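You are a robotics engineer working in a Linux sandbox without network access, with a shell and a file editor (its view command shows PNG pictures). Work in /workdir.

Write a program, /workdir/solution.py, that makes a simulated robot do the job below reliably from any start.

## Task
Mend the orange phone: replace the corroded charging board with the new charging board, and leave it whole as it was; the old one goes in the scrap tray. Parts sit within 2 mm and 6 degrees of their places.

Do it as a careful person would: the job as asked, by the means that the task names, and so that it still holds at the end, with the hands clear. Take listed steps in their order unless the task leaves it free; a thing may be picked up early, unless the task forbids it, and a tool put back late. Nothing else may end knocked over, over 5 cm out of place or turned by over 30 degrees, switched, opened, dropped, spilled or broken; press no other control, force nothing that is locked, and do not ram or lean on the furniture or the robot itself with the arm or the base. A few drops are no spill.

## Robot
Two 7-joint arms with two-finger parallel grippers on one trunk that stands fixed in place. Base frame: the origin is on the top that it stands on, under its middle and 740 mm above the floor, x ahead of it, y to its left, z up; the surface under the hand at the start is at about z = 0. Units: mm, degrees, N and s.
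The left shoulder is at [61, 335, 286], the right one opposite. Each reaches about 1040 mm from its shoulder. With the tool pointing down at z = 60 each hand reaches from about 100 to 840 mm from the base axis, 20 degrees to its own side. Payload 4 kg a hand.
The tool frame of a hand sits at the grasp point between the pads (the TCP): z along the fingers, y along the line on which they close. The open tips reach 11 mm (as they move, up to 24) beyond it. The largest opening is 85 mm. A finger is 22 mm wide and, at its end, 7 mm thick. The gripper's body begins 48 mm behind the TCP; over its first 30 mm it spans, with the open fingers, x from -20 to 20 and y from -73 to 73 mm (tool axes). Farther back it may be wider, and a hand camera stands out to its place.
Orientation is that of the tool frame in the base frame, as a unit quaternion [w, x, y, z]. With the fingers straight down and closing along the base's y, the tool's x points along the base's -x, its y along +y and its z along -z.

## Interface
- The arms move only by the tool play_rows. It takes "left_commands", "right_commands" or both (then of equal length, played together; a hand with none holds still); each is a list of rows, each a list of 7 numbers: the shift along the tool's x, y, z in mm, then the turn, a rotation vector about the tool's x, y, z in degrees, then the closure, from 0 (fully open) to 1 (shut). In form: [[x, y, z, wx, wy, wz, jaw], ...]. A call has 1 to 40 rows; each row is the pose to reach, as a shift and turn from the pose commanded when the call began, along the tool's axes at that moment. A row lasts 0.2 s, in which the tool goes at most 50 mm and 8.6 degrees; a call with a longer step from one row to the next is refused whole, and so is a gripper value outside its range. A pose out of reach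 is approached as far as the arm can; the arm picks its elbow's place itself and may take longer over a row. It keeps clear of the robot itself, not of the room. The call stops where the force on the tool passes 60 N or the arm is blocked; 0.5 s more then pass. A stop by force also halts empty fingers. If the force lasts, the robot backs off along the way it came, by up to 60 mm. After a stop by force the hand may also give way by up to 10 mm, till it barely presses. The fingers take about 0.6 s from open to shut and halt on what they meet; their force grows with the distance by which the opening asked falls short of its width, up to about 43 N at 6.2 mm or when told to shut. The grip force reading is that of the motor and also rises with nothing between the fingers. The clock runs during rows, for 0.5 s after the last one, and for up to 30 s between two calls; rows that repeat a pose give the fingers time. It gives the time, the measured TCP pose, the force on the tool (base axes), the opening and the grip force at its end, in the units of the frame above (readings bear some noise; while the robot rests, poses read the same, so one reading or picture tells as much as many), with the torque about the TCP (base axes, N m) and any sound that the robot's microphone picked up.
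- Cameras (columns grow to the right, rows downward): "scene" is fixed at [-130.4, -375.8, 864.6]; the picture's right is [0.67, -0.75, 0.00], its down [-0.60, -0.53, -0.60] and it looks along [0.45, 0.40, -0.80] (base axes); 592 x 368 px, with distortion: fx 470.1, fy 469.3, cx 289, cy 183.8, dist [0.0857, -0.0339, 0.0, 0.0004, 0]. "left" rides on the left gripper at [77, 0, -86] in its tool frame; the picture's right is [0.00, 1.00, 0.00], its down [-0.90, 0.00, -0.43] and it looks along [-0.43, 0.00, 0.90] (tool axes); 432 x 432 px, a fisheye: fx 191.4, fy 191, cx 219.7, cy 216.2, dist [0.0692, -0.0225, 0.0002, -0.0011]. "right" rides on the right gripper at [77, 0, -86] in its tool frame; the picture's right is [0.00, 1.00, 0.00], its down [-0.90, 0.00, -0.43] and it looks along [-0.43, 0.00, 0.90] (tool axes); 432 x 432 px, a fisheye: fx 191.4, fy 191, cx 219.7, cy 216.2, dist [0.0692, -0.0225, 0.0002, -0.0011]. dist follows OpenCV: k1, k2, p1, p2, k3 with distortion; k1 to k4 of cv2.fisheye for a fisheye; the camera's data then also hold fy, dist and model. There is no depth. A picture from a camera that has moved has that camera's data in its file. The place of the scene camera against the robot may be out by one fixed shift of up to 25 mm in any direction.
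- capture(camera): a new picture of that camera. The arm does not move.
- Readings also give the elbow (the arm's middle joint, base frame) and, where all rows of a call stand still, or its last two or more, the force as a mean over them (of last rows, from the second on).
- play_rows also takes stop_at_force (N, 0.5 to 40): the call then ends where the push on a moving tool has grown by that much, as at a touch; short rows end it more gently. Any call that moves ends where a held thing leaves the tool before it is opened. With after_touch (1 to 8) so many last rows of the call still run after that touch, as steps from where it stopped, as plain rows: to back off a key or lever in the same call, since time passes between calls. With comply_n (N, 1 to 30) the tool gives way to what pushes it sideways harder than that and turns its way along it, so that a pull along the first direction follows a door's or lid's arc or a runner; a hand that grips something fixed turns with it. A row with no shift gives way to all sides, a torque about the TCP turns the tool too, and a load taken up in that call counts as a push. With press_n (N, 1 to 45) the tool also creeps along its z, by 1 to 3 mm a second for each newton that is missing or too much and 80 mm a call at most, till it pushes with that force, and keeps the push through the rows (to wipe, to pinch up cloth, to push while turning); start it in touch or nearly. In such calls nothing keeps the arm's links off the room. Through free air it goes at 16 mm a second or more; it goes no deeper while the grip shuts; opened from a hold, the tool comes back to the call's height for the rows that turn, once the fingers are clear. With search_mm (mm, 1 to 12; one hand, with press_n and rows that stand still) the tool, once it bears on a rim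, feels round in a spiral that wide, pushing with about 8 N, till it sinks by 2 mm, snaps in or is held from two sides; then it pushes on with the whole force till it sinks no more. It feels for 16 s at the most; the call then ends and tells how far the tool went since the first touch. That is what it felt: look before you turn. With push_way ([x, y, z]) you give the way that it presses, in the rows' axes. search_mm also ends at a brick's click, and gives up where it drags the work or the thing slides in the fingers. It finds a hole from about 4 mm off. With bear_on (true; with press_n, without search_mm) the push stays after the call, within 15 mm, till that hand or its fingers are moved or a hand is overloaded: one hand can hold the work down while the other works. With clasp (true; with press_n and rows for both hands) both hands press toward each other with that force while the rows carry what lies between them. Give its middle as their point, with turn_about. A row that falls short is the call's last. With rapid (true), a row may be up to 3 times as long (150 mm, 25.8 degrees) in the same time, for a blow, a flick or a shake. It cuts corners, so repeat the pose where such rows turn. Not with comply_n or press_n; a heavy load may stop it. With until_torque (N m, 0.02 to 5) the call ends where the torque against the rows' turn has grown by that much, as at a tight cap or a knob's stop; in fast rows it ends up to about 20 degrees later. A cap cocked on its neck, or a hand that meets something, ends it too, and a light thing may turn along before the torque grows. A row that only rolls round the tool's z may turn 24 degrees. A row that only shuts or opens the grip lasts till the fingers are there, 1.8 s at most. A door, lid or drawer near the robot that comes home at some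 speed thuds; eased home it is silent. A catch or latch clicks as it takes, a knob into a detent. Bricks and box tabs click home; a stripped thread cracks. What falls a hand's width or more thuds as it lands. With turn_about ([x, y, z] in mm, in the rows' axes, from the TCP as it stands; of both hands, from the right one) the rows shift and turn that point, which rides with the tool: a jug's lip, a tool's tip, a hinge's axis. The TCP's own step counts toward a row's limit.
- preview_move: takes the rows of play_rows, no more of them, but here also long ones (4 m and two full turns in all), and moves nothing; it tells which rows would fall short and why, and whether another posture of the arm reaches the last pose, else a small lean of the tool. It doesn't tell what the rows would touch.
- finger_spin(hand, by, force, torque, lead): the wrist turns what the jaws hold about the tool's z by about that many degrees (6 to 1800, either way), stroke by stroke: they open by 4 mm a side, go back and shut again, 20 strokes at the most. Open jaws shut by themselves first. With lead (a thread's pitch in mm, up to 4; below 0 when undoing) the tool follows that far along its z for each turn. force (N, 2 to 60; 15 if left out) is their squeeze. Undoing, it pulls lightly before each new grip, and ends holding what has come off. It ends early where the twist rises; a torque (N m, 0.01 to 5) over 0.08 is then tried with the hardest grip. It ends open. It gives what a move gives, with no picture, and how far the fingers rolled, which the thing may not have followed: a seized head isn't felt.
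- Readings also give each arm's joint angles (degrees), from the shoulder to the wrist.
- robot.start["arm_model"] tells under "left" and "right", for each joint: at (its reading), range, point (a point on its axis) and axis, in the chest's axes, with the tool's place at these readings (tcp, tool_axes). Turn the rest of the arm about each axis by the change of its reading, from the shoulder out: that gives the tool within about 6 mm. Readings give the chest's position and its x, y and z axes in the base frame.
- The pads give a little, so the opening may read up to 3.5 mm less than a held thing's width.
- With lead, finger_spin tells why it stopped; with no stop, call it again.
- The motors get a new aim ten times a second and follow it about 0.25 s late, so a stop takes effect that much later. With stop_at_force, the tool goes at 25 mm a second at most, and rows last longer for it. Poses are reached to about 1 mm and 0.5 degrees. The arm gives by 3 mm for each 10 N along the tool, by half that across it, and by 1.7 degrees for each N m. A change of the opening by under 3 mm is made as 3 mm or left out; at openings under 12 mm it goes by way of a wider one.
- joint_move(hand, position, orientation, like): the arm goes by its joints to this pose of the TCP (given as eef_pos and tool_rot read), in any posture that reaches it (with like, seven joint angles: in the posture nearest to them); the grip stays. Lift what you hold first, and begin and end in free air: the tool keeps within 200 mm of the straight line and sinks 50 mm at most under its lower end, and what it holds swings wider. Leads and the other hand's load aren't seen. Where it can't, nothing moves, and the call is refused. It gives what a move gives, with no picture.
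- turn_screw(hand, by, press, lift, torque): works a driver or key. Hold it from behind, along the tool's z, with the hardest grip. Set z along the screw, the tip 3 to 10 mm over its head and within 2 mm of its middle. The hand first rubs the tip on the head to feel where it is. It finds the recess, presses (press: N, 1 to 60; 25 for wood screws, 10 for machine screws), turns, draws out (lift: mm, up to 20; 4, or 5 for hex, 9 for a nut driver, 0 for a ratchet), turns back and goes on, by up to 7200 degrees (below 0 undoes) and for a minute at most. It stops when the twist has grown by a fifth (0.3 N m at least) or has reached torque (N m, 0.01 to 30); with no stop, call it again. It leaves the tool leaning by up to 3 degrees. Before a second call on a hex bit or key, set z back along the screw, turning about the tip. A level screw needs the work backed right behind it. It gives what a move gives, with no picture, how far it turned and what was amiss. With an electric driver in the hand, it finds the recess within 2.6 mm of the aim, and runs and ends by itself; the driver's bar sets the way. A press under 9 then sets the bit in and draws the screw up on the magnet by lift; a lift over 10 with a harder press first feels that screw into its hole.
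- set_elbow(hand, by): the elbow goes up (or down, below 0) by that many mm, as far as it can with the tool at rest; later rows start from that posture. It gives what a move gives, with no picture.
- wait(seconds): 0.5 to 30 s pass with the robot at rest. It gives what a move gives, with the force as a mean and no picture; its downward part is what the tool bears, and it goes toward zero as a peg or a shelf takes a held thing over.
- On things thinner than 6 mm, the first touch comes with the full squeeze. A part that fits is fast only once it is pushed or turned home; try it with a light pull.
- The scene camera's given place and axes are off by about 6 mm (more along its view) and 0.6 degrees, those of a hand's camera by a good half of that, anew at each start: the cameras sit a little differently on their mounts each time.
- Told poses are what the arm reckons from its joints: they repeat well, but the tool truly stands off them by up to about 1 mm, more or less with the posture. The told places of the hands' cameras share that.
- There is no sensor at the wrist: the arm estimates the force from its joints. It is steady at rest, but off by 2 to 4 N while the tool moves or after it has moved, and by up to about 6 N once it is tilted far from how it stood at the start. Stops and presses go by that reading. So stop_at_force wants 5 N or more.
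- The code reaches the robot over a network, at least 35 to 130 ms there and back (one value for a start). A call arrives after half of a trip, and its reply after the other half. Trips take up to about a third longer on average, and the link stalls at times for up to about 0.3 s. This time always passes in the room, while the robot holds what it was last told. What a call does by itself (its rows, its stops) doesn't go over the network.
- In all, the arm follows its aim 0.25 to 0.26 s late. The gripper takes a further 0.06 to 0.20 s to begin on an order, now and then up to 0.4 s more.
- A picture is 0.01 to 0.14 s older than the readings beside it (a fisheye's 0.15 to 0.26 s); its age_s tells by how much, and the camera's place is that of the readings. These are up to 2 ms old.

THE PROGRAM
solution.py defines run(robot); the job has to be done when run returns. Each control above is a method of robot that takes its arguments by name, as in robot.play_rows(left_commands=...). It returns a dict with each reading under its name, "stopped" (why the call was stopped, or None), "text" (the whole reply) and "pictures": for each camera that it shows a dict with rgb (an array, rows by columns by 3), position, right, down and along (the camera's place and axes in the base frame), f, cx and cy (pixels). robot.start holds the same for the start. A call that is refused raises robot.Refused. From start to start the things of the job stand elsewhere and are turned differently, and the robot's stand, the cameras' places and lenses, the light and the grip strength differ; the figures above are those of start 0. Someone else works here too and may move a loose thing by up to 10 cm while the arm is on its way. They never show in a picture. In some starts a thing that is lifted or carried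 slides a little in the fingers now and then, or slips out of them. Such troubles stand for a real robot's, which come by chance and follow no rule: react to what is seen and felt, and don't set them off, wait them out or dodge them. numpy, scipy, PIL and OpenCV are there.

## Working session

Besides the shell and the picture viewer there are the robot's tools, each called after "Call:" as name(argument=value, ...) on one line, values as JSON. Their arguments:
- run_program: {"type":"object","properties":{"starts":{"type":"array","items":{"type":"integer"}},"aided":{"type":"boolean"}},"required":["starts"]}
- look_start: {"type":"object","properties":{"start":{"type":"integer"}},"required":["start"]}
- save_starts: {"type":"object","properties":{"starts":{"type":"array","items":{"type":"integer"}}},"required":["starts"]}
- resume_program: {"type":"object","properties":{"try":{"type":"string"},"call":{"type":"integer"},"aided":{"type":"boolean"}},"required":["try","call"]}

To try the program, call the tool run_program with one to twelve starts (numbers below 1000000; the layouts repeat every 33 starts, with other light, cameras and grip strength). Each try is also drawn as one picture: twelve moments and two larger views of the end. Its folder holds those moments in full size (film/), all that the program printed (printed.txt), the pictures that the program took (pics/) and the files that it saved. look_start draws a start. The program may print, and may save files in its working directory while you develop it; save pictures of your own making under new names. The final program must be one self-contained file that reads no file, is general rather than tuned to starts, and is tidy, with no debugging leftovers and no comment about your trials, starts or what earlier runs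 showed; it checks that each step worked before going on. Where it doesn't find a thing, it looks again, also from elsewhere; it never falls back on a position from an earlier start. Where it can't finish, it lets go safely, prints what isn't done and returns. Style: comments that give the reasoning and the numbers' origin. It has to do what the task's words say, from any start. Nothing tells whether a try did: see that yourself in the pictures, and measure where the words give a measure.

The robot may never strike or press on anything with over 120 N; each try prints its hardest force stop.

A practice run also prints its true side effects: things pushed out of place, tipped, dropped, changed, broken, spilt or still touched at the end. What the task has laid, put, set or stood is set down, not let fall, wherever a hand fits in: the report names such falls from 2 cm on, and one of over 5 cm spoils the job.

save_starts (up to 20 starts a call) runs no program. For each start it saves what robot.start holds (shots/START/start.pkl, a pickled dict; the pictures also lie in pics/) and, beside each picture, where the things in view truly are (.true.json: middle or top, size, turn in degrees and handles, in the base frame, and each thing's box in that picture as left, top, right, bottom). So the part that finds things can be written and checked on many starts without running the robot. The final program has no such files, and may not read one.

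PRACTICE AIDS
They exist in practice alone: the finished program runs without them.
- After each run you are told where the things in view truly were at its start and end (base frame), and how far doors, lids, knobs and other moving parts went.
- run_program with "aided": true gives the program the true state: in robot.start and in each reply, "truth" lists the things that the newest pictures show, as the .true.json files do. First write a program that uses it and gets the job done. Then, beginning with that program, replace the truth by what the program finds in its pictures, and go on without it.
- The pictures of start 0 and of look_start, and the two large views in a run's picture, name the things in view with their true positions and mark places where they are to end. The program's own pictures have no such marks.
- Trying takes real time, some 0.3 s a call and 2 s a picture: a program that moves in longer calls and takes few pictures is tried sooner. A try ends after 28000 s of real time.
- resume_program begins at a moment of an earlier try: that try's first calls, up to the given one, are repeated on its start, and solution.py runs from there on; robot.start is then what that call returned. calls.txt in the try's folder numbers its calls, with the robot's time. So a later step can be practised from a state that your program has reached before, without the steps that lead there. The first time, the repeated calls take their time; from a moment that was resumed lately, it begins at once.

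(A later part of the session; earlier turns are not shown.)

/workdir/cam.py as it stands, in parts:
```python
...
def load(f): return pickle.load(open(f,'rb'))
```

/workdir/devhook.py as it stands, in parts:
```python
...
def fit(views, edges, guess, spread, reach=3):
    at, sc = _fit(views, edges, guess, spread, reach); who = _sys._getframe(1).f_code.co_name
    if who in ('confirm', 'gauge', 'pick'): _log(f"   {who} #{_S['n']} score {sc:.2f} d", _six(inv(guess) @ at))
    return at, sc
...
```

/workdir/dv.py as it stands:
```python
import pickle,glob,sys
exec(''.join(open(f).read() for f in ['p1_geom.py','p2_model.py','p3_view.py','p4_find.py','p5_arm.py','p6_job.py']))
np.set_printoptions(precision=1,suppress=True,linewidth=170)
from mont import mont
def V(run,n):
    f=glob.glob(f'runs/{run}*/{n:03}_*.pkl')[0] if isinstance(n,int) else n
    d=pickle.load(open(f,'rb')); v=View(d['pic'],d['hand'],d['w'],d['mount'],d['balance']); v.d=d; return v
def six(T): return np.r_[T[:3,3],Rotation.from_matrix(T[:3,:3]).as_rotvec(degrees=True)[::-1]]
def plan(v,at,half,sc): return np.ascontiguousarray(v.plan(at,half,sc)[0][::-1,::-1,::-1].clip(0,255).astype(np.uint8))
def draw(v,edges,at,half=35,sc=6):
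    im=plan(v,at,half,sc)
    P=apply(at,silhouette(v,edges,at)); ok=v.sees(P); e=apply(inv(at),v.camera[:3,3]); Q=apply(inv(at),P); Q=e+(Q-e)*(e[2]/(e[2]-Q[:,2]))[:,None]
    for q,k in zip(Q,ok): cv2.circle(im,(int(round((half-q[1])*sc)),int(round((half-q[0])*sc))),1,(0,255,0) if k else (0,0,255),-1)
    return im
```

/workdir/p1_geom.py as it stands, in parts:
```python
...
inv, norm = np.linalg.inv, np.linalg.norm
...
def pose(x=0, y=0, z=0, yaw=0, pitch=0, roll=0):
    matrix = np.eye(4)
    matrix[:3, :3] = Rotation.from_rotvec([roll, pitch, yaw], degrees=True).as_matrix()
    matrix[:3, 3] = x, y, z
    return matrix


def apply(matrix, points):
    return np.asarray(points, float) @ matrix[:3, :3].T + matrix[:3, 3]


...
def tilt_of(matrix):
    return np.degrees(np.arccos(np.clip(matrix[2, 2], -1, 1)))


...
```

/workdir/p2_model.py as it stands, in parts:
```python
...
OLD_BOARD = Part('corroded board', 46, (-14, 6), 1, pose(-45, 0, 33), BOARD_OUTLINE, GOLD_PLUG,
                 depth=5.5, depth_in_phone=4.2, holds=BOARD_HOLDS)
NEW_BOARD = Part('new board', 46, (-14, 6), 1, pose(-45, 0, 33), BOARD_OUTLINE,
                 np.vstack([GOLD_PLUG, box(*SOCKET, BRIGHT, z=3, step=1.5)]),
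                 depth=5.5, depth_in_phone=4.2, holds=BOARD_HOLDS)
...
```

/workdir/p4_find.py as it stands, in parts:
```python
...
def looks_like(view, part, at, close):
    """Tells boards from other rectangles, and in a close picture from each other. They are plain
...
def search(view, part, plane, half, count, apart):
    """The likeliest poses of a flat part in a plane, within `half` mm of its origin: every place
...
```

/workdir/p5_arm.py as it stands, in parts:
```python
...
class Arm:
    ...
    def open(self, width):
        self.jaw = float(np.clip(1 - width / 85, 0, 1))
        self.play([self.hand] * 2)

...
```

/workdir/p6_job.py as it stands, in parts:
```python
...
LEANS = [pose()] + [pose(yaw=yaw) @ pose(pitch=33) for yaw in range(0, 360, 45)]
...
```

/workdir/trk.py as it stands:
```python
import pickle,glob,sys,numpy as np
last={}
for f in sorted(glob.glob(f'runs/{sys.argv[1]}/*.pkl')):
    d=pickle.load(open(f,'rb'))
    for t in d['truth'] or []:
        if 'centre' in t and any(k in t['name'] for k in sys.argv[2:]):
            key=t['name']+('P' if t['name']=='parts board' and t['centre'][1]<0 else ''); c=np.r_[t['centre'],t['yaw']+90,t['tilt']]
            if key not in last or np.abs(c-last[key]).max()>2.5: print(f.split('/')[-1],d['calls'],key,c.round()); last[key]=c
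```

Call:
run_program(starts=[50,52,53,54,55,56], aided=true)

```text
start 50: the program ran to its end; ended at 1197 s after 693 calls; force stops 0; side effects: none; picture: runs/059_start50/film.png
truly, at the start (base frame, mm): new charging board middle [74.0, -186.0, 15.0], turned -84.0 degrees; phone body middle [187.0, 10.0, 31.0], turned -90.0 degrees; orange back cover middle [187.0, 10.0, 34.0], turned -90.0 degrees; scrap tray top [231.0, -135.0, 4.0], turned -134.0 degrees; leaflet middle [478.0, -128.0, 133.0], turned -86.0 degrees; scrap tray middle [231.0, -135.0, 12.0], turned -134.0 degrees; parts board middle [177.0, 195.0, 7.0], turned -90.0 degrees
truly, at the end (base frame, mm): rugged phone battery middle [184.0, 10.0, 32.0], turned -90.0 degrees; new charging board middle [88.0, -183.0, 7.0], turned -83.0 degrees; loudspeaker box middle [206.0, 240.0, 15.0], turned -90.0 degrees; coil plate middle [178.0, 160.0, 14.0], turned -89.0 degrees; phone body middle [187.0, 10.0, 31.0], turned -90.0 degrees; orange back cover middle [56.0, 163.0, 6.0], turned 0.0 degrees; corroded charging board middle [172.0, -64.0, 5.0], turned 101.0 degrees; scrap tray top [231.0, -135.0, 4.0], turned -134.0 degrees; leaflet middle [478.0, -128.0, 133.0], turned -86.0 degrees; scrap tray middle [231.0, -135.0, 12.0], turned -134.0 degrees; parts board middle [177.0, 195.0, 7.0], turned -90.0 degrees

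start 52: the program ran to its end; ended at 1112 s after 575 calls; force stops 0; side effects: none; picture: runs/059_start52/film.png
truly, at the start (base frame, mm): new charging board middle [85.0, -190.0, 15.0], turned -106.0 degrees; phone body middle [187.0, -40.0, 31.0], turned -90.0 degrees; orange back cover middle [187.0, -40.0, 34.0], turned -90.0 degrees; scrap tray top [240.0, -175.0, 4.0], turned 97.0 degrees; leaflet middle [464.0, -63.0, 133.0], turned -77.0 degrees; scrap tray middle [240.0, -175.0, 12.0], turned 97.0 degrees
truly, at the end (base frame, mm): rugged phone battery middle [184.0, -40.0, 32.0], turned -90.0 degrees; new charging board middle [139.0, -40.0, 34.0], turned -90.0 degrees; loudspeaker box middle [142.0, -40.0, 35.0], turned -90.0 degrees; coil plate middle [177.0, -40.0, 38.0], turned -90.0 degrees; phone body middle [187.0, -40.0, 31.0], turned -90.0 degrees; orange back cover middle [187.0, -40.0, 34.0], turned -90.0 degrees; corroded charging board middle [237.0, -174.0, 6.0], turned -90.0 degrees; scrap tray top [240.0, -175.0, 4.0], turned 97.0 degrees; leaflet middle [464.0, -63.0, 133.0], turned -77.0 degrees; scrap tray middle [240.0, -175.0, 12.0], turned 97.0 degrees; parts board middle [177.0, 147.0, 7.0], turned -90.0 degrees

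start 53: the program ran to its end; ended at 651 s after 354 calls; force stops 0; side effects: none; picture: runs/059_start53/film.png
truly, at the start (base frame, mm): new charging board middle [50.0, -182.0, 15.0], turned -103.0 degrees; phone body middle [187.0, -40.0, 31.0], turned -90.0 degrees; orange back cover middle [187.0, -40.0, 34.0], turned -90.0 degrees; scrap tray top [237.0, -215.0, 4.0], turned -90.0 degrees; leaflet middle [438.0, -114.0, 133.0], turned -87.0 degrees; scrap tray middle [237.0, -215.0, 12.0], turned -90.0 degrees; parts board middle [177.0, 145.0, 7.0], turned -90.0 degrees; parts board middle [50.0, -182.0, 7.0], turned -103.0 degrees
truly, at the end (base frame, mm): rugged phone battery middle [184.0, -40.0, 32.0], turned -90.0 degrees; new charging board middle [138.0, -40.0, 34.0], turned -90.0 degrees; loudspeaker box middle [142.0, -39.0, 35.0], turned -90.0 degrees; coil plate middle [178.0, -40.0, 38.0], turned -90.0 degrees; phone body middle [187.0, -40.0, 31.0], turned -90.0 degrees; orange back cover middle [187.0, -40.0, 34.0], turned -90.0 degrees; corroded charging board middle [233.0, -215.0, 6.0], turned -90.0 degrees; scrap tray top [237.0, -215.0, 4.0], turned -90.0 degrees; leaflet middle [438.0, -114.0, 133.0], turned -87.0 degrees; scrap tray middle [237.0, -215.0, 12.0], turned -90.0 degrees; parts board middle [178.0, 144.0, 7.0], turned -90.0 degrees

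start 54: the program ran to its end; ended at 768 s after 406 calls; force stops 0; side effects: none; picture: runs/059_start54/film.png
truly, at the start (base frame, mm): new charging board middle [36.0, -112.0, 15.0], turned -93.0 degrees; phone body middle [187.0, -40.0, 31.0], turned -90.0 degrees; orange back cover middle [187.0, -40.0, 34.0], turned -90.0 degrees; scrap tray top [237.0, -215.0, 4.0], turned -90.0 degrees; leaflet middle [474.0, -27.0, 133.0], turned -84.0 degrees; scrap tray middle [237.0, -215.0, 12.0], turned -90.0 degrees
truly, at the end (base frame, mm): rugged phone battery middle [184.0, -40.0, 32.0], turned -90.0 degrees; new charging board middle [138.0, -40.0, 34.0], turned -90.0 degrees; loudspeaker box middle [142.0, -39.0, 35.0], turned -90.0 degrees; coil plate middle [177.0, -40.0, 38.0], turned -90.0 degrees; phone body middle [187.0, -40.0, 31.0], turned -90.0 degrees; orange back cover middle [187.0, -40.0, 34.0], turned -90.0 degrees; corroded charging board middle [217.0, -184.0, 6.0], turned -90.0 degrees; scrap tray top [237.0, -215.0, 4.0], turned -90.0 degrees; scrap tray middle [237.0, -215.0, 12.0], turned -90.0 degrees; leaflet middle [474.0, -27.0, 133.0], turned -84.0 degrees; parts board middle [178.0, 144.0, 7.0], turned -90.0 degrees

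start 55: the program ran to its end; ended at 1289 s after 633 calls; force stops 0; side effects: none; picture: runs/059_start55/film.png
truly, at the start (base frame, mm): new charging board middle [45.0, -122.0, 15.0], turned -64.0 degrees; phone body middle [187.0, 10.0, 31.0], turned -90.0 degrees; orange back cover middle [187.0, 10.0, 34.0], turned -90.0 degrees; scrap tray top [213.0, -162.0, 4.0], turned -105.0 degrees; leaflet middle [478.0, -53.0, 133.0], turned -104.0 degrees; parts board middle [177.0, 195.0, 7.0], turned -90.0 degrees; scrap tray middle [213.0, -162.0, 12.0], turned -105.0 degrees
truly, at the end (base frame, mm): rugged phone battery middle [184.0, 10.0, 32.0], turned -90.0 degrees; new charging board middle [-4.0, -130.0, 7.0], turned -70.0 degrees; loudspeaker box middle [209.0, 238.0, 15.0], turned -92.0 degrees; coil plate middle [177.0, 160.0, 14.0], turned -90.0 degrees; phone body middle [187.0, 10.0, 31.0], turned -90.0 degrees; orange back cover middle [53.0, 166.0, 6.0], turned 0.0 degrees; corroded charging board middle [210.0, -162.0, 6.0], turned -90.0 degrees; scrap tray top [213.0, -162.0, 4.0], turned -105.0 degrees; leaflet middle [478.0, -53.0, 133.0], turned -104.0 degrees; scrap tray middle [213.0, -162.0, 12.0], turned -105.0 degrees; parts board middle [178.0, 195.0, 7.0], turned -90.0 degrees

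start 56: the program ran to its end; ended at 778 s after 364 calls; force stops 0; side effects: none; picture: runs/059_start56/film.png
truly, at the start (base frame, mm): new charging board middle [48.0, -178.0, 15.0], turned -54.0 degrees; phone body middle [187.0, -40.0, 31.0], turned -90.0 degrees; orange back cover middle [187.0, -40.0, 34.0], turned -90.0 degrees; scrap tray top [241.0, -158.0, 4.0], turned -168.0 degrees; leaflet middle [468.0, -22.0, 133.0], turned -80.0 degrees; scrap tray middle [241.0, -158.0, 12.0], turned -168.0 degrees; parts board middle [177.0, 145.0, 7.0], turned -90.0 degrees
truly, at the end (base frame, mm): rugged phone battery middle [184.0, -40.0, 32.0], turned -90.0 degrees; new charging board middle [82.0, -138.0, 1.0], turned -53.0 degrees; loudspeaker box middle [207.0, 190.0, 15.0], turned -90.0 degrees; coil plate middle [179.0, 110.0, 14.0], turned -66.0 degrees; phone body middle [187.0, -40.0, 31.0], turned -90.0 degrees; orange back cover middle [55.0, 166.0, 6.0], turned 0.0 degrees; corroded charging board middle [232.0, -153.0, 6.0], turned -90.0 degrees; scrap tray top [241.0, -158.0, 4.0], turned -168.0 degrees; scrap tray middle [241.0, -158.0, 12.0], turned -168.0 degrees; leaflet middle [468.0, -22.0, 133.0], turned -80.0 degrees; parts board middle [177.0, 145.0, 7.0], turned -90.0 degrees
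```

```bash
cd /workdir; python rec.py 059 1 | cut -c1-260
```

```text
== 059_start50 FAIL [693 1197] END 3 drops
    @164 corroded board [157 -14 65] T(172,-64,5 y191 t165) 
        0 at [74 -187 9 6 51 -14] #39 6 best 0 use 0 w9 [-10 0] [6 51 -14] T(172,-64,5 y191 t165) are stopped before they reach it 
        1 at [90 -183 6 9 19 6] #48 6 best 0 use 0 w9 [-4 0] [9 19 6] T(172,-64,5 y191 t165) closed to 6.1 mm 
        2 at [93 201 -1 -0 7 1] #70 9 best -12 use -12 w9 [-17 0] [-0 7 1] T(172,-64,5 y191 t165) SHOVE False [129 -150 150 -0 -0 0] it is out of the arm's reach 
        3 at [97 199 8 1 4 -1] #80 1 best -2 use -2 w46 [8 0] [1 -0 -1] T(172,-64,5 y191 t165) it is out of the arm's reach 
        4 at [95 201 5 3 3 -4] #90 9 best -7 use -9 w20 [-4 -22] [92 3 2] T(172,-64,5 y191 t165) SHOVE False [131 -150 150 0 -0 0] it is out of the arm's reach 
        ... -0 0 0] it is out of the arm's reach Stopped: the corroded board doesn't get to its place
== 059_start52 OK [575 1112] END 7 drops
    @159 corroded board [205 -127 50] T(202,-128,26 y0 t0) 
        0 at [86 -190 5 -16 45 8] #34 5 best 0 use 0 w9 [-10 0] [-16 45 8] T(202,-128,26 y0 t0) are stopped before they reach it 
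        1 at [207 -128 27 -1 -5 2] #40 5 best 0 use 0 w9 [-4 0] [-1 -5 2] T(202,-128,26 y0 t0) GOT 9.0 
        0 at [96 -194 10 -16 33 4] #52 7 best 0 use 0 w9 [-10 0] [-16 33 4] T(94,-193,13 y-16 t37) GOT 9.0
    @254 new board [107 -126 50] T(114,-122,7 y-14 t13) 
        0 at [118 -122 10 -9 -4 4] #56 6 best 0 use 0 w9 [-10 0] [-9 -4 4] T(114,-122,7 y-14 t13) closed to 5.5 mm 
        1 at [119 -122 10 -8 -5 4] #60 6 best 0 use 0 w9 [-4 0] [-8 -5 4] T(114,-122,7 y-14 t13) closed to 6.8 mm 
        2 at [119 -122 7 -12 -4 12] #64 4 best 0 use 0 w9 [-17 0] [-12 -4 12] T(115,-121,8 y-13 t14) GOT 9.0
== 059_start53 OK [354 651] END 3 drops
== 059_start54 OK [406 768] END 6 drops
== 059_start55 FAIL [633 1289] END 4 drops
    @223 new board [59 -105 43] T(57,-104,7 y26 t0) 
        0 at [61 -102 6 25 1 1] #45 9 best -3 use -3 w20 [-4 22] [-65 1 -1] T(57,-104,7 y26 t0) SHOVE True [56 -105 31 25 -14 3]  
        1 at [43 -111 7 25 1 0] #49 1 best -2 use -2 w20 [-4 22] [-65 1 -1] T(39,-114,7 y25 t0) closed to 17.1 mm 
        2 at [43 -112 7 25 1 1] #53 1 best -2 use -2 w20 [-4 22] [-65 0 -1] T(39,-114,7 y25 t0) closed to 16.8 mm 
        3 at [42 -112 6 25 1 -0] #57 9 best -3 use -7 w9 [-4 0] [25 1 -0] T(39,-114,7 y25 t0) SHOVE True [34 -103 31 -64 14 9]  
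        4 at [52 -130 6 27 4 1] #61 9 best -5 use -7 w9 [-17 0] [27 4 1] T(48,-132,7 y27 t0) SHOVE True [46 -133 31 27 -15 3]  
        ...16 t0) SHOVE True [9 -169 31 -75 -13 -10]  Stopped: the new board doesn't get to its place
== 059_start56 FAIL [364 778] END 4 drops
    @186 new board [97 -108 48] T(71,-119,1 y32 t166) 
        0 at [65 -134 2 64 -43 -15] #45 9 best -5 use -5 w20 [-4 -22] [-14 -3 25] T(71,-119,1 y32 t166) SHOVE True [83 -137 31 75 13 -10]  
        1 at [57 -129 -5 42 -41 5] #55 9 best -9 use -16 w46 [-4 0] [41 -3 -9] T(70,-118,1 y34 t166) SHOVE False [130 -151 150 -0 0 0] are stopped before they reach it 
        2 at [60 -129 0 51 -43 -4] #66 9 best -9 use -18 w9 [-4 0] [51 -43 -4] T(70,-118,1 y34 t166) SHOVE True [64 -142 31 -29 -15 -4]  
        3 at [66 -131 7 31 -31 14] #73 1 best 0 use 0 w46 [8 0] [33 1 4] T(70,-118,1 y34 t166) SHOVE True [57 -122 27 -59 13 8]  Stopped: the new board can't be found
24 of 27
```

```bash
cd /workdir && nproc && free -g | head -2 && ls runs/*/*_examine.pkl | wc -l && ls runs/*/*_examine.pkl | cut -d/ -f2 | cut -c1-3 | sort | uniq -c | tr '\n' ' '; grep -v '^$' runs/059_start50/printed.txt | grep -E "examine|LOC" | sed -n '8,30p' | cut -c1-170
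```

```text
2
               total        used        free      shared  buff/cache   available
Mem:               3           0           3           0           0           3
934
      4 019      42 021      24 023     112 025      28 026     228 042      84 043     118 048     100 058     194 059 [91 190] LOC coil plate [179.4  68.5  24.7  79.7  15.  -17.6] T(179,68,23 y82 t22)
[113 252] LOC coil plate [177.3 160.2  14.7   1.4   0.   -0. ] T(178,160,14 y1 t0)
[117 257] LOC loudspeaker box [142.4  10.2  37.    0.4  -0.    0. ] T(142,10,35 y0 t0) seat [ 0.6 -0.1 -0.   0.2]
[135 287] LOC loudspeaker box [205.6 240.3  17.    0.2  -0.    0. ] T(206,240,15 y0 t0)
[149 318] LOC corroded board [142.2   9.9  32.8   0.1   0.   -0. ] T(138,10,34 y0 t0) seat [ 0.1 -0.5  0.   0.1]
[176 354]    examine #36 corroded board [  78.2 -184.5   15.9    9.2   -5.7   -0.8] [  74.  -186.7    9.     5.8   50.6  -13.7]
[176 354] LOC corroded board [  74.  -186.7    9.     5.8   50.6  -13.7] T(172,-64,5 y191 t165)
[195 392]    examine #42 corroded board [  89.6 -182.3    9.    11.9   14.8   -1.8] None
[201 407]    examine #45 corroded board [  89.3 -182.2    6.8   11.6    1.7    0.9] [  90.1 -183.     5.7    9.3   19.1    5.6]
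[201 407] LOC corroded board [  90.1 -183.     5.7    9.3   19.1    5.6] T(172,-64,5 y191 t165)
[228 453]    examine #51 corroded board [  91.8 -181.7    6.3    7.1    1.9    0.7] None
[234 466]    examine #54 corroded board [  91.2 -181.6    2.9    6.9    0.1    0.5] None
[240 478]    examine #57 corroded board [  91.9 -181.5    6.2    7.2    1.    -0.1] None
[246 491]    examine #60 corroded board [ 105.9 -181.    24.    16.6   -3.4  -10.7] None
[256 510]    examine #64 corroded board [ 97.  201.    8.1   1.4   2.1  -2. ] [ 92.6 201.5  -1.1  -0.4   7.3   1.1]
[256 510] LOC corroded board [ 92.6 201.5  -1.1  -0.4   7.3   1.1] T(172,-64,5 y191 t165)
[282 550]    examine #74 corroded board [ 95.1 202.7   4.4   1.   -1.5  -1.4] [ 97.3 199.5   8.2   1.3   4.   -0.8]
[282 550] LOC corroded board [ 97.3 199.5   8.2   1.3   4.   -0.8] T(172,-64,5 y191 t165)
[308 586]    examine #84 corroded board [107.8 195.8  31.    1.6  -9.7  -1.8] [ 95.  200.9   4.9   2.5   3.1  -4.4]
[308 586] LOC corroded board [ 95.  200.9   4.9   2.5   3.1  -4.4] T(172,-64,5 y191 t165)
[332 621]    examine #93 corroded board [ 94.9 204.3   1.3  -0.6  -5.7   1.5] None
[340 638]    examine #96 corroded board [ 96.3 201.8   6.9   0.5  -2.1   0.4] [ 97.6 200.    9.7   6.4   2.8 -11.2]
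[340 638] LOC corroded board [ 97.6 200.    9.7   6.4   2.8 -11.2] T(172,-64,5 y191 t165)
```

```bash
cd /workdir && cat > z1.py <<'E'
from dv import *
import re,os
cv2.setNumThreads(1)
from multiprocessing import Pool
P={'corroded board':OLD_BOARD,'new board':NEW_BOARD}
jobs=[]
for d in sorted(glob.glob('runs/*')):
    if d[5:8]<'042': continue
    for l in open(d+'/printed.txt'):
        m=re.search(r'examine #(\d+) (corroded board|new board)',l)
        if m and glob.glob(f'{d}/{int(m[1]):03}_examine.pkl'): jobs.append((d[5:],int(m[1]),m[2]))
def work(j):
    run,n,name=j; views=[V(run,n-1),V(run,n)]; x,y=views[1].hand[:2,3]; out={}
    for key,part in ((name,P[name]),):
        out[key]=[fit(views, part.edges, at, [3, 3, 8, 8, 10, 10], reach=4) for z in (3, 15, 27, 39) for lean in LEANS for at in search(views[1], part, pose(x, y, z) @ lean, 30, count=2, apart=5)]
    return j,out
if __name__=='__main__':
    print(len(jobs),flush=True)
    with Pool(2) as p: R=p.map(work,jobs,1)
    pickle.dump(R,open('fits.pkl','wb'))
E
OMP_NUM_THREADS=1 OPENBLAS_NUM_THREADS=1 timeout 3000 python z1.py
```

```text
125
```

```bash
cd /workdir && cat > z2.py <<'E'
from dv import *
R=pickle.load(open('fits.pkl','rb'))
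P={'corroded board':OLD_BOARD,'new board':NEW_BOARD}
def truepose(t): return t
rows=[]
for (run,n,name),out in R:
    v=V(run,n); part=P[name]; fits=out[name]
    T=[t for t in v.d['truth'] or [] if 'charging' in t['name'] and 'centre' in t and norm(np.array(t['centre'][:2])-v.hand[:2,3])<40]
    best=max(s for _,s in fits); least=max(0.5,best-0.08)
    at,sc=next(((at,s) for at,s in sorted(fits,key=lambda p:-p[1]) if s>least and looks_like(v,part,at,True)),(None,0))
    ts=' '.join(f"{t['name'][:3]} z{t['centre'][2]:.0f} t{t['tilt']:.0f}" for t in T)
    right=[t for t in T if t['name'][:3]==name[:3] and t['tilt']<90]
    err=None if at is None or not right else norm(apply(at,[-4,0,1])-right[0]['centre'])
    rows.append((bool(right),best,f"{run[:3]}_{run[9:]} {n:3} {name[:3]} best {best:.2f} sel {sc:.2f} "+('' if at is None else f"z{at[2,3]:.0f} t{tilt_of(at):.0f}")+f" | {ts} "+('' if err is None else f'err {err:.0f}')))
for r in sorted(rows): print(int(r[0]),r[2])
E
python z2.py
```

```text
0 059_56  92 new best 0.48 sel 0.00  |  
0 059_56  87 new best 0.51 sel 0.00  |  
0 059_56  97 new best 0.52 sel 0.00  |  
0 059_56  95 new best 0.55 sel 0.00  |  
0 059_56  89 new best 0.56 sel 0.00  |  
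0 059_56  50 new best 0.59 sel 0.00  | new z1 t166 
0 059_56  81 new best 0.59 sel 0.00  | new z1 t166 
0 059_56  84 new best 0.59 sel 0.00  | new z1 t166 
0 059_56  58 new best 0.60 sel 0.00  | new z1 t166 
0 059_56  78 new best 0.61 sel 0.00  | new z1 t166 
0 059_56  54 new best 0.62 sel 0.56 z-5 t40 | new z1 t166 
0 059_56  62 new best 0.62 sel 0.00  | new z1 t166 
0 059_56  72 new best 0.62 sel 0.54 z5 t34 | new z1 t166 
0 059_50 166 cor best 0.63 sel 0.63 z11 t7 |  
0 059_50 205 cor best 0.63 sel 0.63 z-2 t10 |  
0 059_50 217 cor best 0.63 sel 0.63 z10 t13 |  
0 059_50  64 cor best 0.64 sel 0.64 z23 t30 |  
0 059_50  74 cor best 0.64 sel 0.64 z16 t14 |  
0 059_50  84 cor best 0.64 sel 0.64 z20 t17 |  
0 059_50  96 cor best 0.64 sel 0.64 z16 t9 |  
0 059_50 146 cor best 0.64 sel 0.64 z23 t38 |  
0 059_50 156 cor best 0.64 sel 0.64 z9 t17 |  
0 059_50 176 cor best 0.64 sel 0.64 z4 t35 |  
0 059_50 196 cor best 0.64 sel 0.64 z21 t25 |  
0 059_50 222 cor best 0.64 sel 0.64 z12 t21 |  
0 059_56  44 new best 0.64 sel 0.00  | new z1 t166 
0 059_56  65 new best 0.65 sel 0.62 z0 t41 | new z1 t166 
0 059_50  93 cor best 0.65 sel 0.65 z17 t19 |  
0 059_50 105 cor best 0.65 sel 0.65 z2 t52 |  
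0 059_50 114 cor best 0.65 sel 0.65 z11 t61 |  
0 059_50 136 cor best 0.65 sel 0.65 z6 t20 |  
0 059_50 186 cor best 0.65 sel 0.65 z12 t23 |  
0 059_56  41 new best 0.66 sel 0.00  | new z1 t166 
0 059_50 117 cor best 0.67 sel 0.67 z1 t53 |  
0 059_50 126 cor best 0.67 sel 0.64 z12 t6 |  
0 048_46  69 cor best 0.68 sel 0.68 z9 t47 |  
0 048_46  71 cor best 0.68 sel 0.68 z10 t45 |  
0 048_46  93 cor best 0.68 sel 0.68 z12 t15 |  
0 059_50 214 cor best 0.68 sel 0.68 z7 t18 |  
0 042_48  95 cor best 0.73 sel 0.00  | cor z31 t92 
0 048_46  83 cor best 0.74 sel 0.00  |  
0 042_48 115 cor best 0.77 sel 0.00  |  
0 059_50  36 cor best 0.87 sel 0.85 z9 t20 | new z15 t0 
0 048_46  56 cor best 0.88 sel 0.00  | new z15 t0 
0 042_48 105 cor best 0.90 sel 0.83 z16 t9 | new z15 t0 
0 042_48  98 cor best 0.93 sel 0.00  | new z15 t0 
0 042_48 121 cor best 0.93 sel 0.00  | new z15 t0 
0 042_48 124 cor best 0.93 sel 0.00  | new z15 t0 
0 043_47  27 cor best 0.93 sel 0.00  | new z15 t0 
0 059_50  57 cor best 0.93 sel 0.00  | new z7 t0 
0 059_50  60 cor best 0.93 sel 0.00  | new z7 t0 
0 042_48 130 cor best 0.93 sel 0.00  | new z15 t0 
0 042_48 101 cor best 0.94 sel 0.00  | new z15 t0 
0 042_48 127 cor best 0.94 sel 0.00  | new z15 t0 
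0 059_50  51 cor best 0.94 sel 0.00  | new z7 t0 
0 059_52  31 cor best 0.94 sel 0.00  | new z15 t0 
0 042_47  31 cor best 0.94 sel 0.00  | new z15 t0 
0 042_48  93 cor best 0.95 sel 0.00  | new z15 t0 
0 059_50  54 cor best 0.95 sel 0.00  | new z7 t0 
0 042_47  29 cor best 0.98 sel 0.00  | new z15 t0 
0 059_52  37 cor best 0.98 sel 0.00  | new z13 t37 
0 059_50  42 cor best 0.99 sel 0.00  | new z12 t27 
0 059_50  45 cor best 0.99 sel 0.00  | new z12 t27 
1 059_55  31 cor best 0.80 sel 0.80 z0 t10 | cor z2 t0 err 1
1 042_46  41 new best 0.81 sel 0.81 z10 t2 | new z12 t0 err 1
1 059_52  59 new best 0.81 sel 0.81 z8 t6 | new z7 t13 err 2
1 042_47  33 cor best 0.82 sel 0.82 z-0 t19 | cor z6 t0 err 6
1 059_52  63 new best 0.82 sel 0.82 z7 t13 | new z8 t14 err 0
1 059_52  55 new best 0.83 sel 0.83 z4 t11 | new z7 t13 err 2
1 058_43  38 new best 0.84 sel 0.84 z15 t5 | new z15 t0 err 1
1 042_48  85 cor best 0.85 sel 0.85 z34 t43 | cor z37 t42 err 1
1 043_46  39 new best 0.85 sel 0.85 z3 t17 | new z6 t15 err 1
1 042_45  25 cor best 0.86 sel 0.86 z15 t27 | cor z17 t28 err 1
1 042_45  29 cor best 0.86 sel 0.86 z17 t29 | cor z18 t30 err 0
1 043_46  31 new best 0.86 sel 0.86 z14 t5 | new z15 t0 err 2
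1 048_44  44 new best 0.86 sel 0.86 z15 t2 | new z15 t0 err 1
1 042_47  37 new best 0.87 sel 0.87 z16 t6 | new z15 t0 err 2
1 048_49  38 new best 0.87 sel 0.87 z15 t7 | new z15 t0 err 1
1 058_52  33 new best 0.87 sel 0.87 z14 t4 | new z15 t0 err 1
1 059_54  40 new best 0.87 sel 0.87 z14 t2 | new z15 t0 err 1
1 042_48  89 cor best 0.88 sel 0.88 z34 t55 | cor z37 t35 err 1
1 059_56  29 cor best 0.88 sel 0.88 z5 t3 | cor z6 t0 err 1
1 042_45  34 new best 0.88 sel 0.88 z15 t4 | new z15 t0 err 1
1 042_46  45 new best 0.88 sel 0.88 z5 t2 | new z7 t0 err 1
1 043_45  31 new best 0.88 sel 0.88 z16 t4 | new z15 t0 err 2
1 058_50  44 new best 0.88 sel 0.88 z14 t4 | new z15 t0 err 1
1 042_44  50 new best 0.89 sel 0.89 z11 t2 | new z12 t0 err 0
1 043_47  33 new best 0.89 sel 0.89 z15 t4 | new z15 t0 err 1
1 048_43  31 new best 0.89 sel 0.89 z15 t4 | new z15 t0 err 1
1 042_46  37 new best 0.90 sel 0.90 z15 t6 | new z15 t0 err 1
1 059_52  69 new best 0.90 sel 0.90 z6 t0 | new z7 t0 err 0
1 059_52  39 cor best 0.90 sel 0.90 z26 t5 | cor z26 t0 err 1
1 043_46  35 new best 0.91 sel 0.91 z8 t17 | new z10 t18 err 2
1 059_53  36 new best 0.91 sel 0.91 z15 t2 | new z15 t0 err 1
1 059_53  40 new best 0.91 sel 0.91 z8 t25 | new z11 t24 err 0
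1 059_56  34 new best 0.91 sel 0.91 z15 t5 | new z15 t0 err 1
1 043_47  29 cor best 0.92 sel 0.92 z4 t5 | cor z6 t0 err 1
1 059_54  35 cor best 0.92 sel 0.92 z5 t5 | cor z6 t0 err 1
1 048_46  58 cor best 0.92 sel 0.92 z32 t5 | cor z33 t3 err 1
1 058_51  47 new best 0.93 sel 0.93 z15 t5 | new z15 t0 err 1
1 042_44  46 new best 0.93 sel 0.93 z15 t6 | new z15 t0 err 1
1 048_46  44 cor best 0.93 sel 0.93 z33 t5 | cor z34 t3 err 1
1 059_52  47 new best 0.93 sel 0.93 z10 t37 | new z13 t37 err 1
1 059_55  44 new best 0.93 sel 0.93 z6 t1 | new z7 t0 err 1
1 059_55 104 new best 0.93 sel 0.93 z7 t3 | new z7 t0 err 1
1 059_54  44 new best 0.94 sel 0.94 z5 t6 | new z7 t0 err 1
1 059_55  52 new best 0.94 sel 0.94 z6 t2 | new z7 t0 err 1
1 059_53  27 cor best 0.94 sel 0.94 z7 t14 | cor z8 t14 err 1
1 059_55  96 new best 0.95 sel 0.95 z5 t8 | new z7 t0 err 1
1 059_55  48 new best 0.95 sel 0.95 z7 t1 | new z7 t0 err 1
1 059_55  56 new best 0.95 sel 0.95 z6 t1 | new z7 t0 err 1
1 059_55  72 new best 0.95 sel 0.95 z6 t1 | new z7 t0 err 1
1 059_55  76 new best 0.95 sel 0.95 z6 t2 | new z7 t0 err 0
1 059_55  88 new best 0.95 sel 0.95 z7 t2 | new z7 t0 err 1
1 059_55  60 new best 0.96 sel 0.96 z6 t3 | new z7 t0 err 0
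1 059_55  68 new best 0.96 sel 0.96 z6 t2 | new z7 t0 err 1
1 059_55  80 new best 0.96 sel 0.96 z7 t1 | new z7 t0 err 1
1 059_55 112 new best 0.96 sel 0.96 z5 t3 | new z7 t0 err 1
1 059_55  64 new best 0.96 sel 0.96 z7 t2 | new z7 t0 err 1
1 059_55  92 new best 0.96 sel 0.96 z6 t2 | new z7 t0 err 0
1 059_55 116 new best 0.96 sel 0.96 z7 t3 | new z7 t0 err 1
1 059_55  40 new best 0.97 sel 0.97 z15 t4 | new z15 t0 err 1
1 059_55 100 new best 0.97 sel 0.97 z6 t5 | new z7 t0 err 1
1 059_55 108 new best 0.97 sel 0.97 z6 t2 | new z7 t0 err 1
1 059_55  84 new best 0.98 sel 0.98 z7 t2 | new z7 t0 err 1
```

```bash
cd /workdir && python - <<'E'
import glob,re
for d in sorted(glob.glob('runs/*')):
    try: L=[l.rstrip() for l in open(d+'/printed.txt') if l.strip()]
    except: continue
    for i,l in enumerate(L):
        if 'left the tool' in l and not l.startswith('['):
            prev=[x for x in L[:i] if re.search('PICK|GOT',x)]
            nxt=[x for x in L[i:] if 'LOC' in x][:1]
            if prev and 'PICK' in prev[-1]:
                print(d[5:],l[:34],'|',re.sub(r'\s+',' ',nxt[0].split('] ',1)[1])[-70:] if nxt else '')
E
```

```text
021_start0 corroded board: stopped in row 15  | LOC corroded board [ 224.3 -155.1 5.2 34.9 -5.1 2.7]
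021_start2 corroded board: stopped in row 11  | LOC corroded board [ 181.9 -122.5 1. -84.8 0. 0. ]
023_start17 loudspeaker box: stopped in row 2  | loudspeaker box [141.3 9.4 37. 1.4 -0.1 -0. ] seat [ 0.3 -0.9 0.2 1.4]
023_start2 coil plate: stopped in row 7 (righ | LOC coil plate [189.1 12. 21. -24. -3.9 -30.9]
023_start2 back cover: stopped in row 6 (righ | LOC back cover [ 64.3 159. 12. 94.1 -0. -0. ]
025_start26 Stopped: stopped in row 4 (right h | 
025_start29 new board: stopped in row 1 (left  | LOC new board [120.5 -94.5 12. 16.8 0.6 -2.1]
026_start39 coil plate: stopped in row 15 (rig | LOC coil plate [178.3 59.7 6.9 5.8 -0.5 8.6]
042_start45 corroded board: stopped in row 17  | LOC corroded board [226.1 -90.9 14.4 6.6 1. 23.4] T(224,-92,17 y3 t28)
042_start47 loudspeaker box: stopped in row 6  | loudspeaker box [203.4 169.1 13.5 -0.4 -1.5 15.4] T(204,169,13 y0 t15)
058_start43 coil plate: stopped in row 10 (rig | LOC coil plate [178.1 9.4 39.4 70.5 0.8 1.4] T(178,9,38 y71 t0)
```

```bash
cd /workdir && sed -e "s/P={'corroded board':OLD_BOARD,'new board':NEW_BOARD}/P={'coil plate':COIL,'loudspeaker box':SPEAKER,'back cover':COVER}/; s/(corroded board|new board)/(coil plate|loudspeaker box|back cover)/; s/fits.pkl/fits2.pkl/; s/    print(len(jobs),flush=True)/    jobs=[j for k,j in enumerate(jobs) if j[2]!='coil plate' or k%4==0]; print(len(jobs),flush=True)/" z1.py > z3.py; OMP_NUM_THREADS=1 OPENBLAS_NUM_THREADS=1 timeout 3000 python z3.py; cat > z4.py <<'E'
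from dv import *
R=pickle.load(open('fits2.pkl','rb')); K={'coil plate':'coil','loudspeaker box':'loud','back cover':'oran'}
from collections import defaultdict
D=defaultdict(list)
for (run,n,name),out in R:
    v=V(run,n); T=[t for t in v.d['truth'] or [] if t['name'][:4]==K[name] and 'centre' in t and norm(np.array(t['centre'][:2])-v.hand[:2,3])<40]
    D[name,'none' if not T else 'over' if T[0]['tilt']>80 else 'ok'].append(round(max(s for _,s in out[name]),2))
for k in D: print(k,sorted(map(float,D[k])))
E
python z4.py
```

```text
104
Still running in the background as job /tmp/bash_jobs.1000/c013100d0f0b (pid 9337).
```

```bash
cd /workdir && cat /tmp/bash_jobs.1000/c013100d0f0b/stdout; python trk.py 059_start55 new parts | tail -32; python - <<'E'
from dv import *
ims=[]
for n in (44,48,60,84):
    v=V('059_start55',n); ims.append(plan(v,pose(45,-122,5),70,3))
cv2.imwrite('v/a.png',np.hstack(ims))
E
```

```text
104
('back cover', 'ok') [0.85, 0.86, 0.88, 0.92, 0.95, 0.95, 0.97, 0.97, 0.98, 0.99, 0.99]
('coil plate', 'ok') [0.6, 0.67, 0.68, 0.69, 0.7, 0.72, 0.73, 0.75, 0.76, 0.76, 0.76, 0.78, 0.81, 0.81, 0.81, 0.82, 0.82, 0.82, 0.83, 0.83, 0.83, 0.83, 0.84, 0.84, 0.85, 0.85, 0.85, 0.85, 0.85, 0.86, 0.86, 0.87, 0.87, 0.87, 0.88, 0.88, 0.88, 0.88, 0.9, 0.9, 0.9, 0.91, 0.91, 0.93, 0.94]
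('loudspeaker box', 'ok') [0.78, 0.8, 0.81, 0.81, 0.83, 0.84, 0.84, 0.84, 0.85, 0.89, 0.9, 0.9, 0.91, 0.92, 0.93, 0.93, 0.94, 0.94, 0.97]
('loudspeaker box', 'over') [0.59, 0.6, 0.6, 0.6, 0.62, 0.63, 0.63, 0.63, 0.64, 0.64, 0.64, 0.64, 0.65, 0.65, 0.65, 0.66, 0.66, 0.66, 0.66, 0.66, 0.66, 0.66, 0.67, 0.67, 0.68, 0.69, 0.69, 0.75]
('loudspeaker box', 'none') [0.56]
001_survey.pkl 7 new charging board [  45. -122.   15.   26.    0.]
001_survey.pkl 7 parts boardP [  45. -122.    7.   26.    0.]
001_survey.pkl 7 parts board [177. 195.   7.   0.   0.]
042_spot.pkl 227 new charging board [  57. -104.    7.   26.    0.]
046_spot.pkl 247 new charging board [  39. -114.    7.   25.    0.]
046_spot.pkl 247 parts boardP [  29. -129.    7.   25.    0.]
058_spot.pkl 314 new charging board [  48. -132.    7.   27.    0.]
062_spot.pkl 333 new charging board [  30. -142.    7.   24.    0.]
062_spot.pkl 333 parts boardP [  10. -138.    7.   24.    0.]
070_spot.pkl 376 new charging board [  11. -152.    7.   19.    0.]
070_spot.pkl 376 parts boardP [  -9. -144.    7.   19.    0.]
074_spot.pkl 396 new charging board [   4. -134.    7.   19.    0.]
090_spot.pkl 486 new charging board [  12. -157.    7.   19.    0.]
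090_spot.pkl 486 parts boardP [  -8. -149.    7.   19.    0.]
094_spot.pkl 507 new charging board [   6. -138.    7.   19.    0.]
106_spot.pkl 571 new charging board [   9. -160.    7.   17.    0.]
106_spot.pkl 571 parts boardP [ -10. -152.    7.   18.    0.]
110_spot.pkl 591 new charging board [   2. -137.    7.   17.    0.]
114_spot.pkl 613 new charging board [   6. -158.    7.   16.    0.]
114_spot.pkl 613 parts boardP [ -14. -151.    7.   19.    0.]
```

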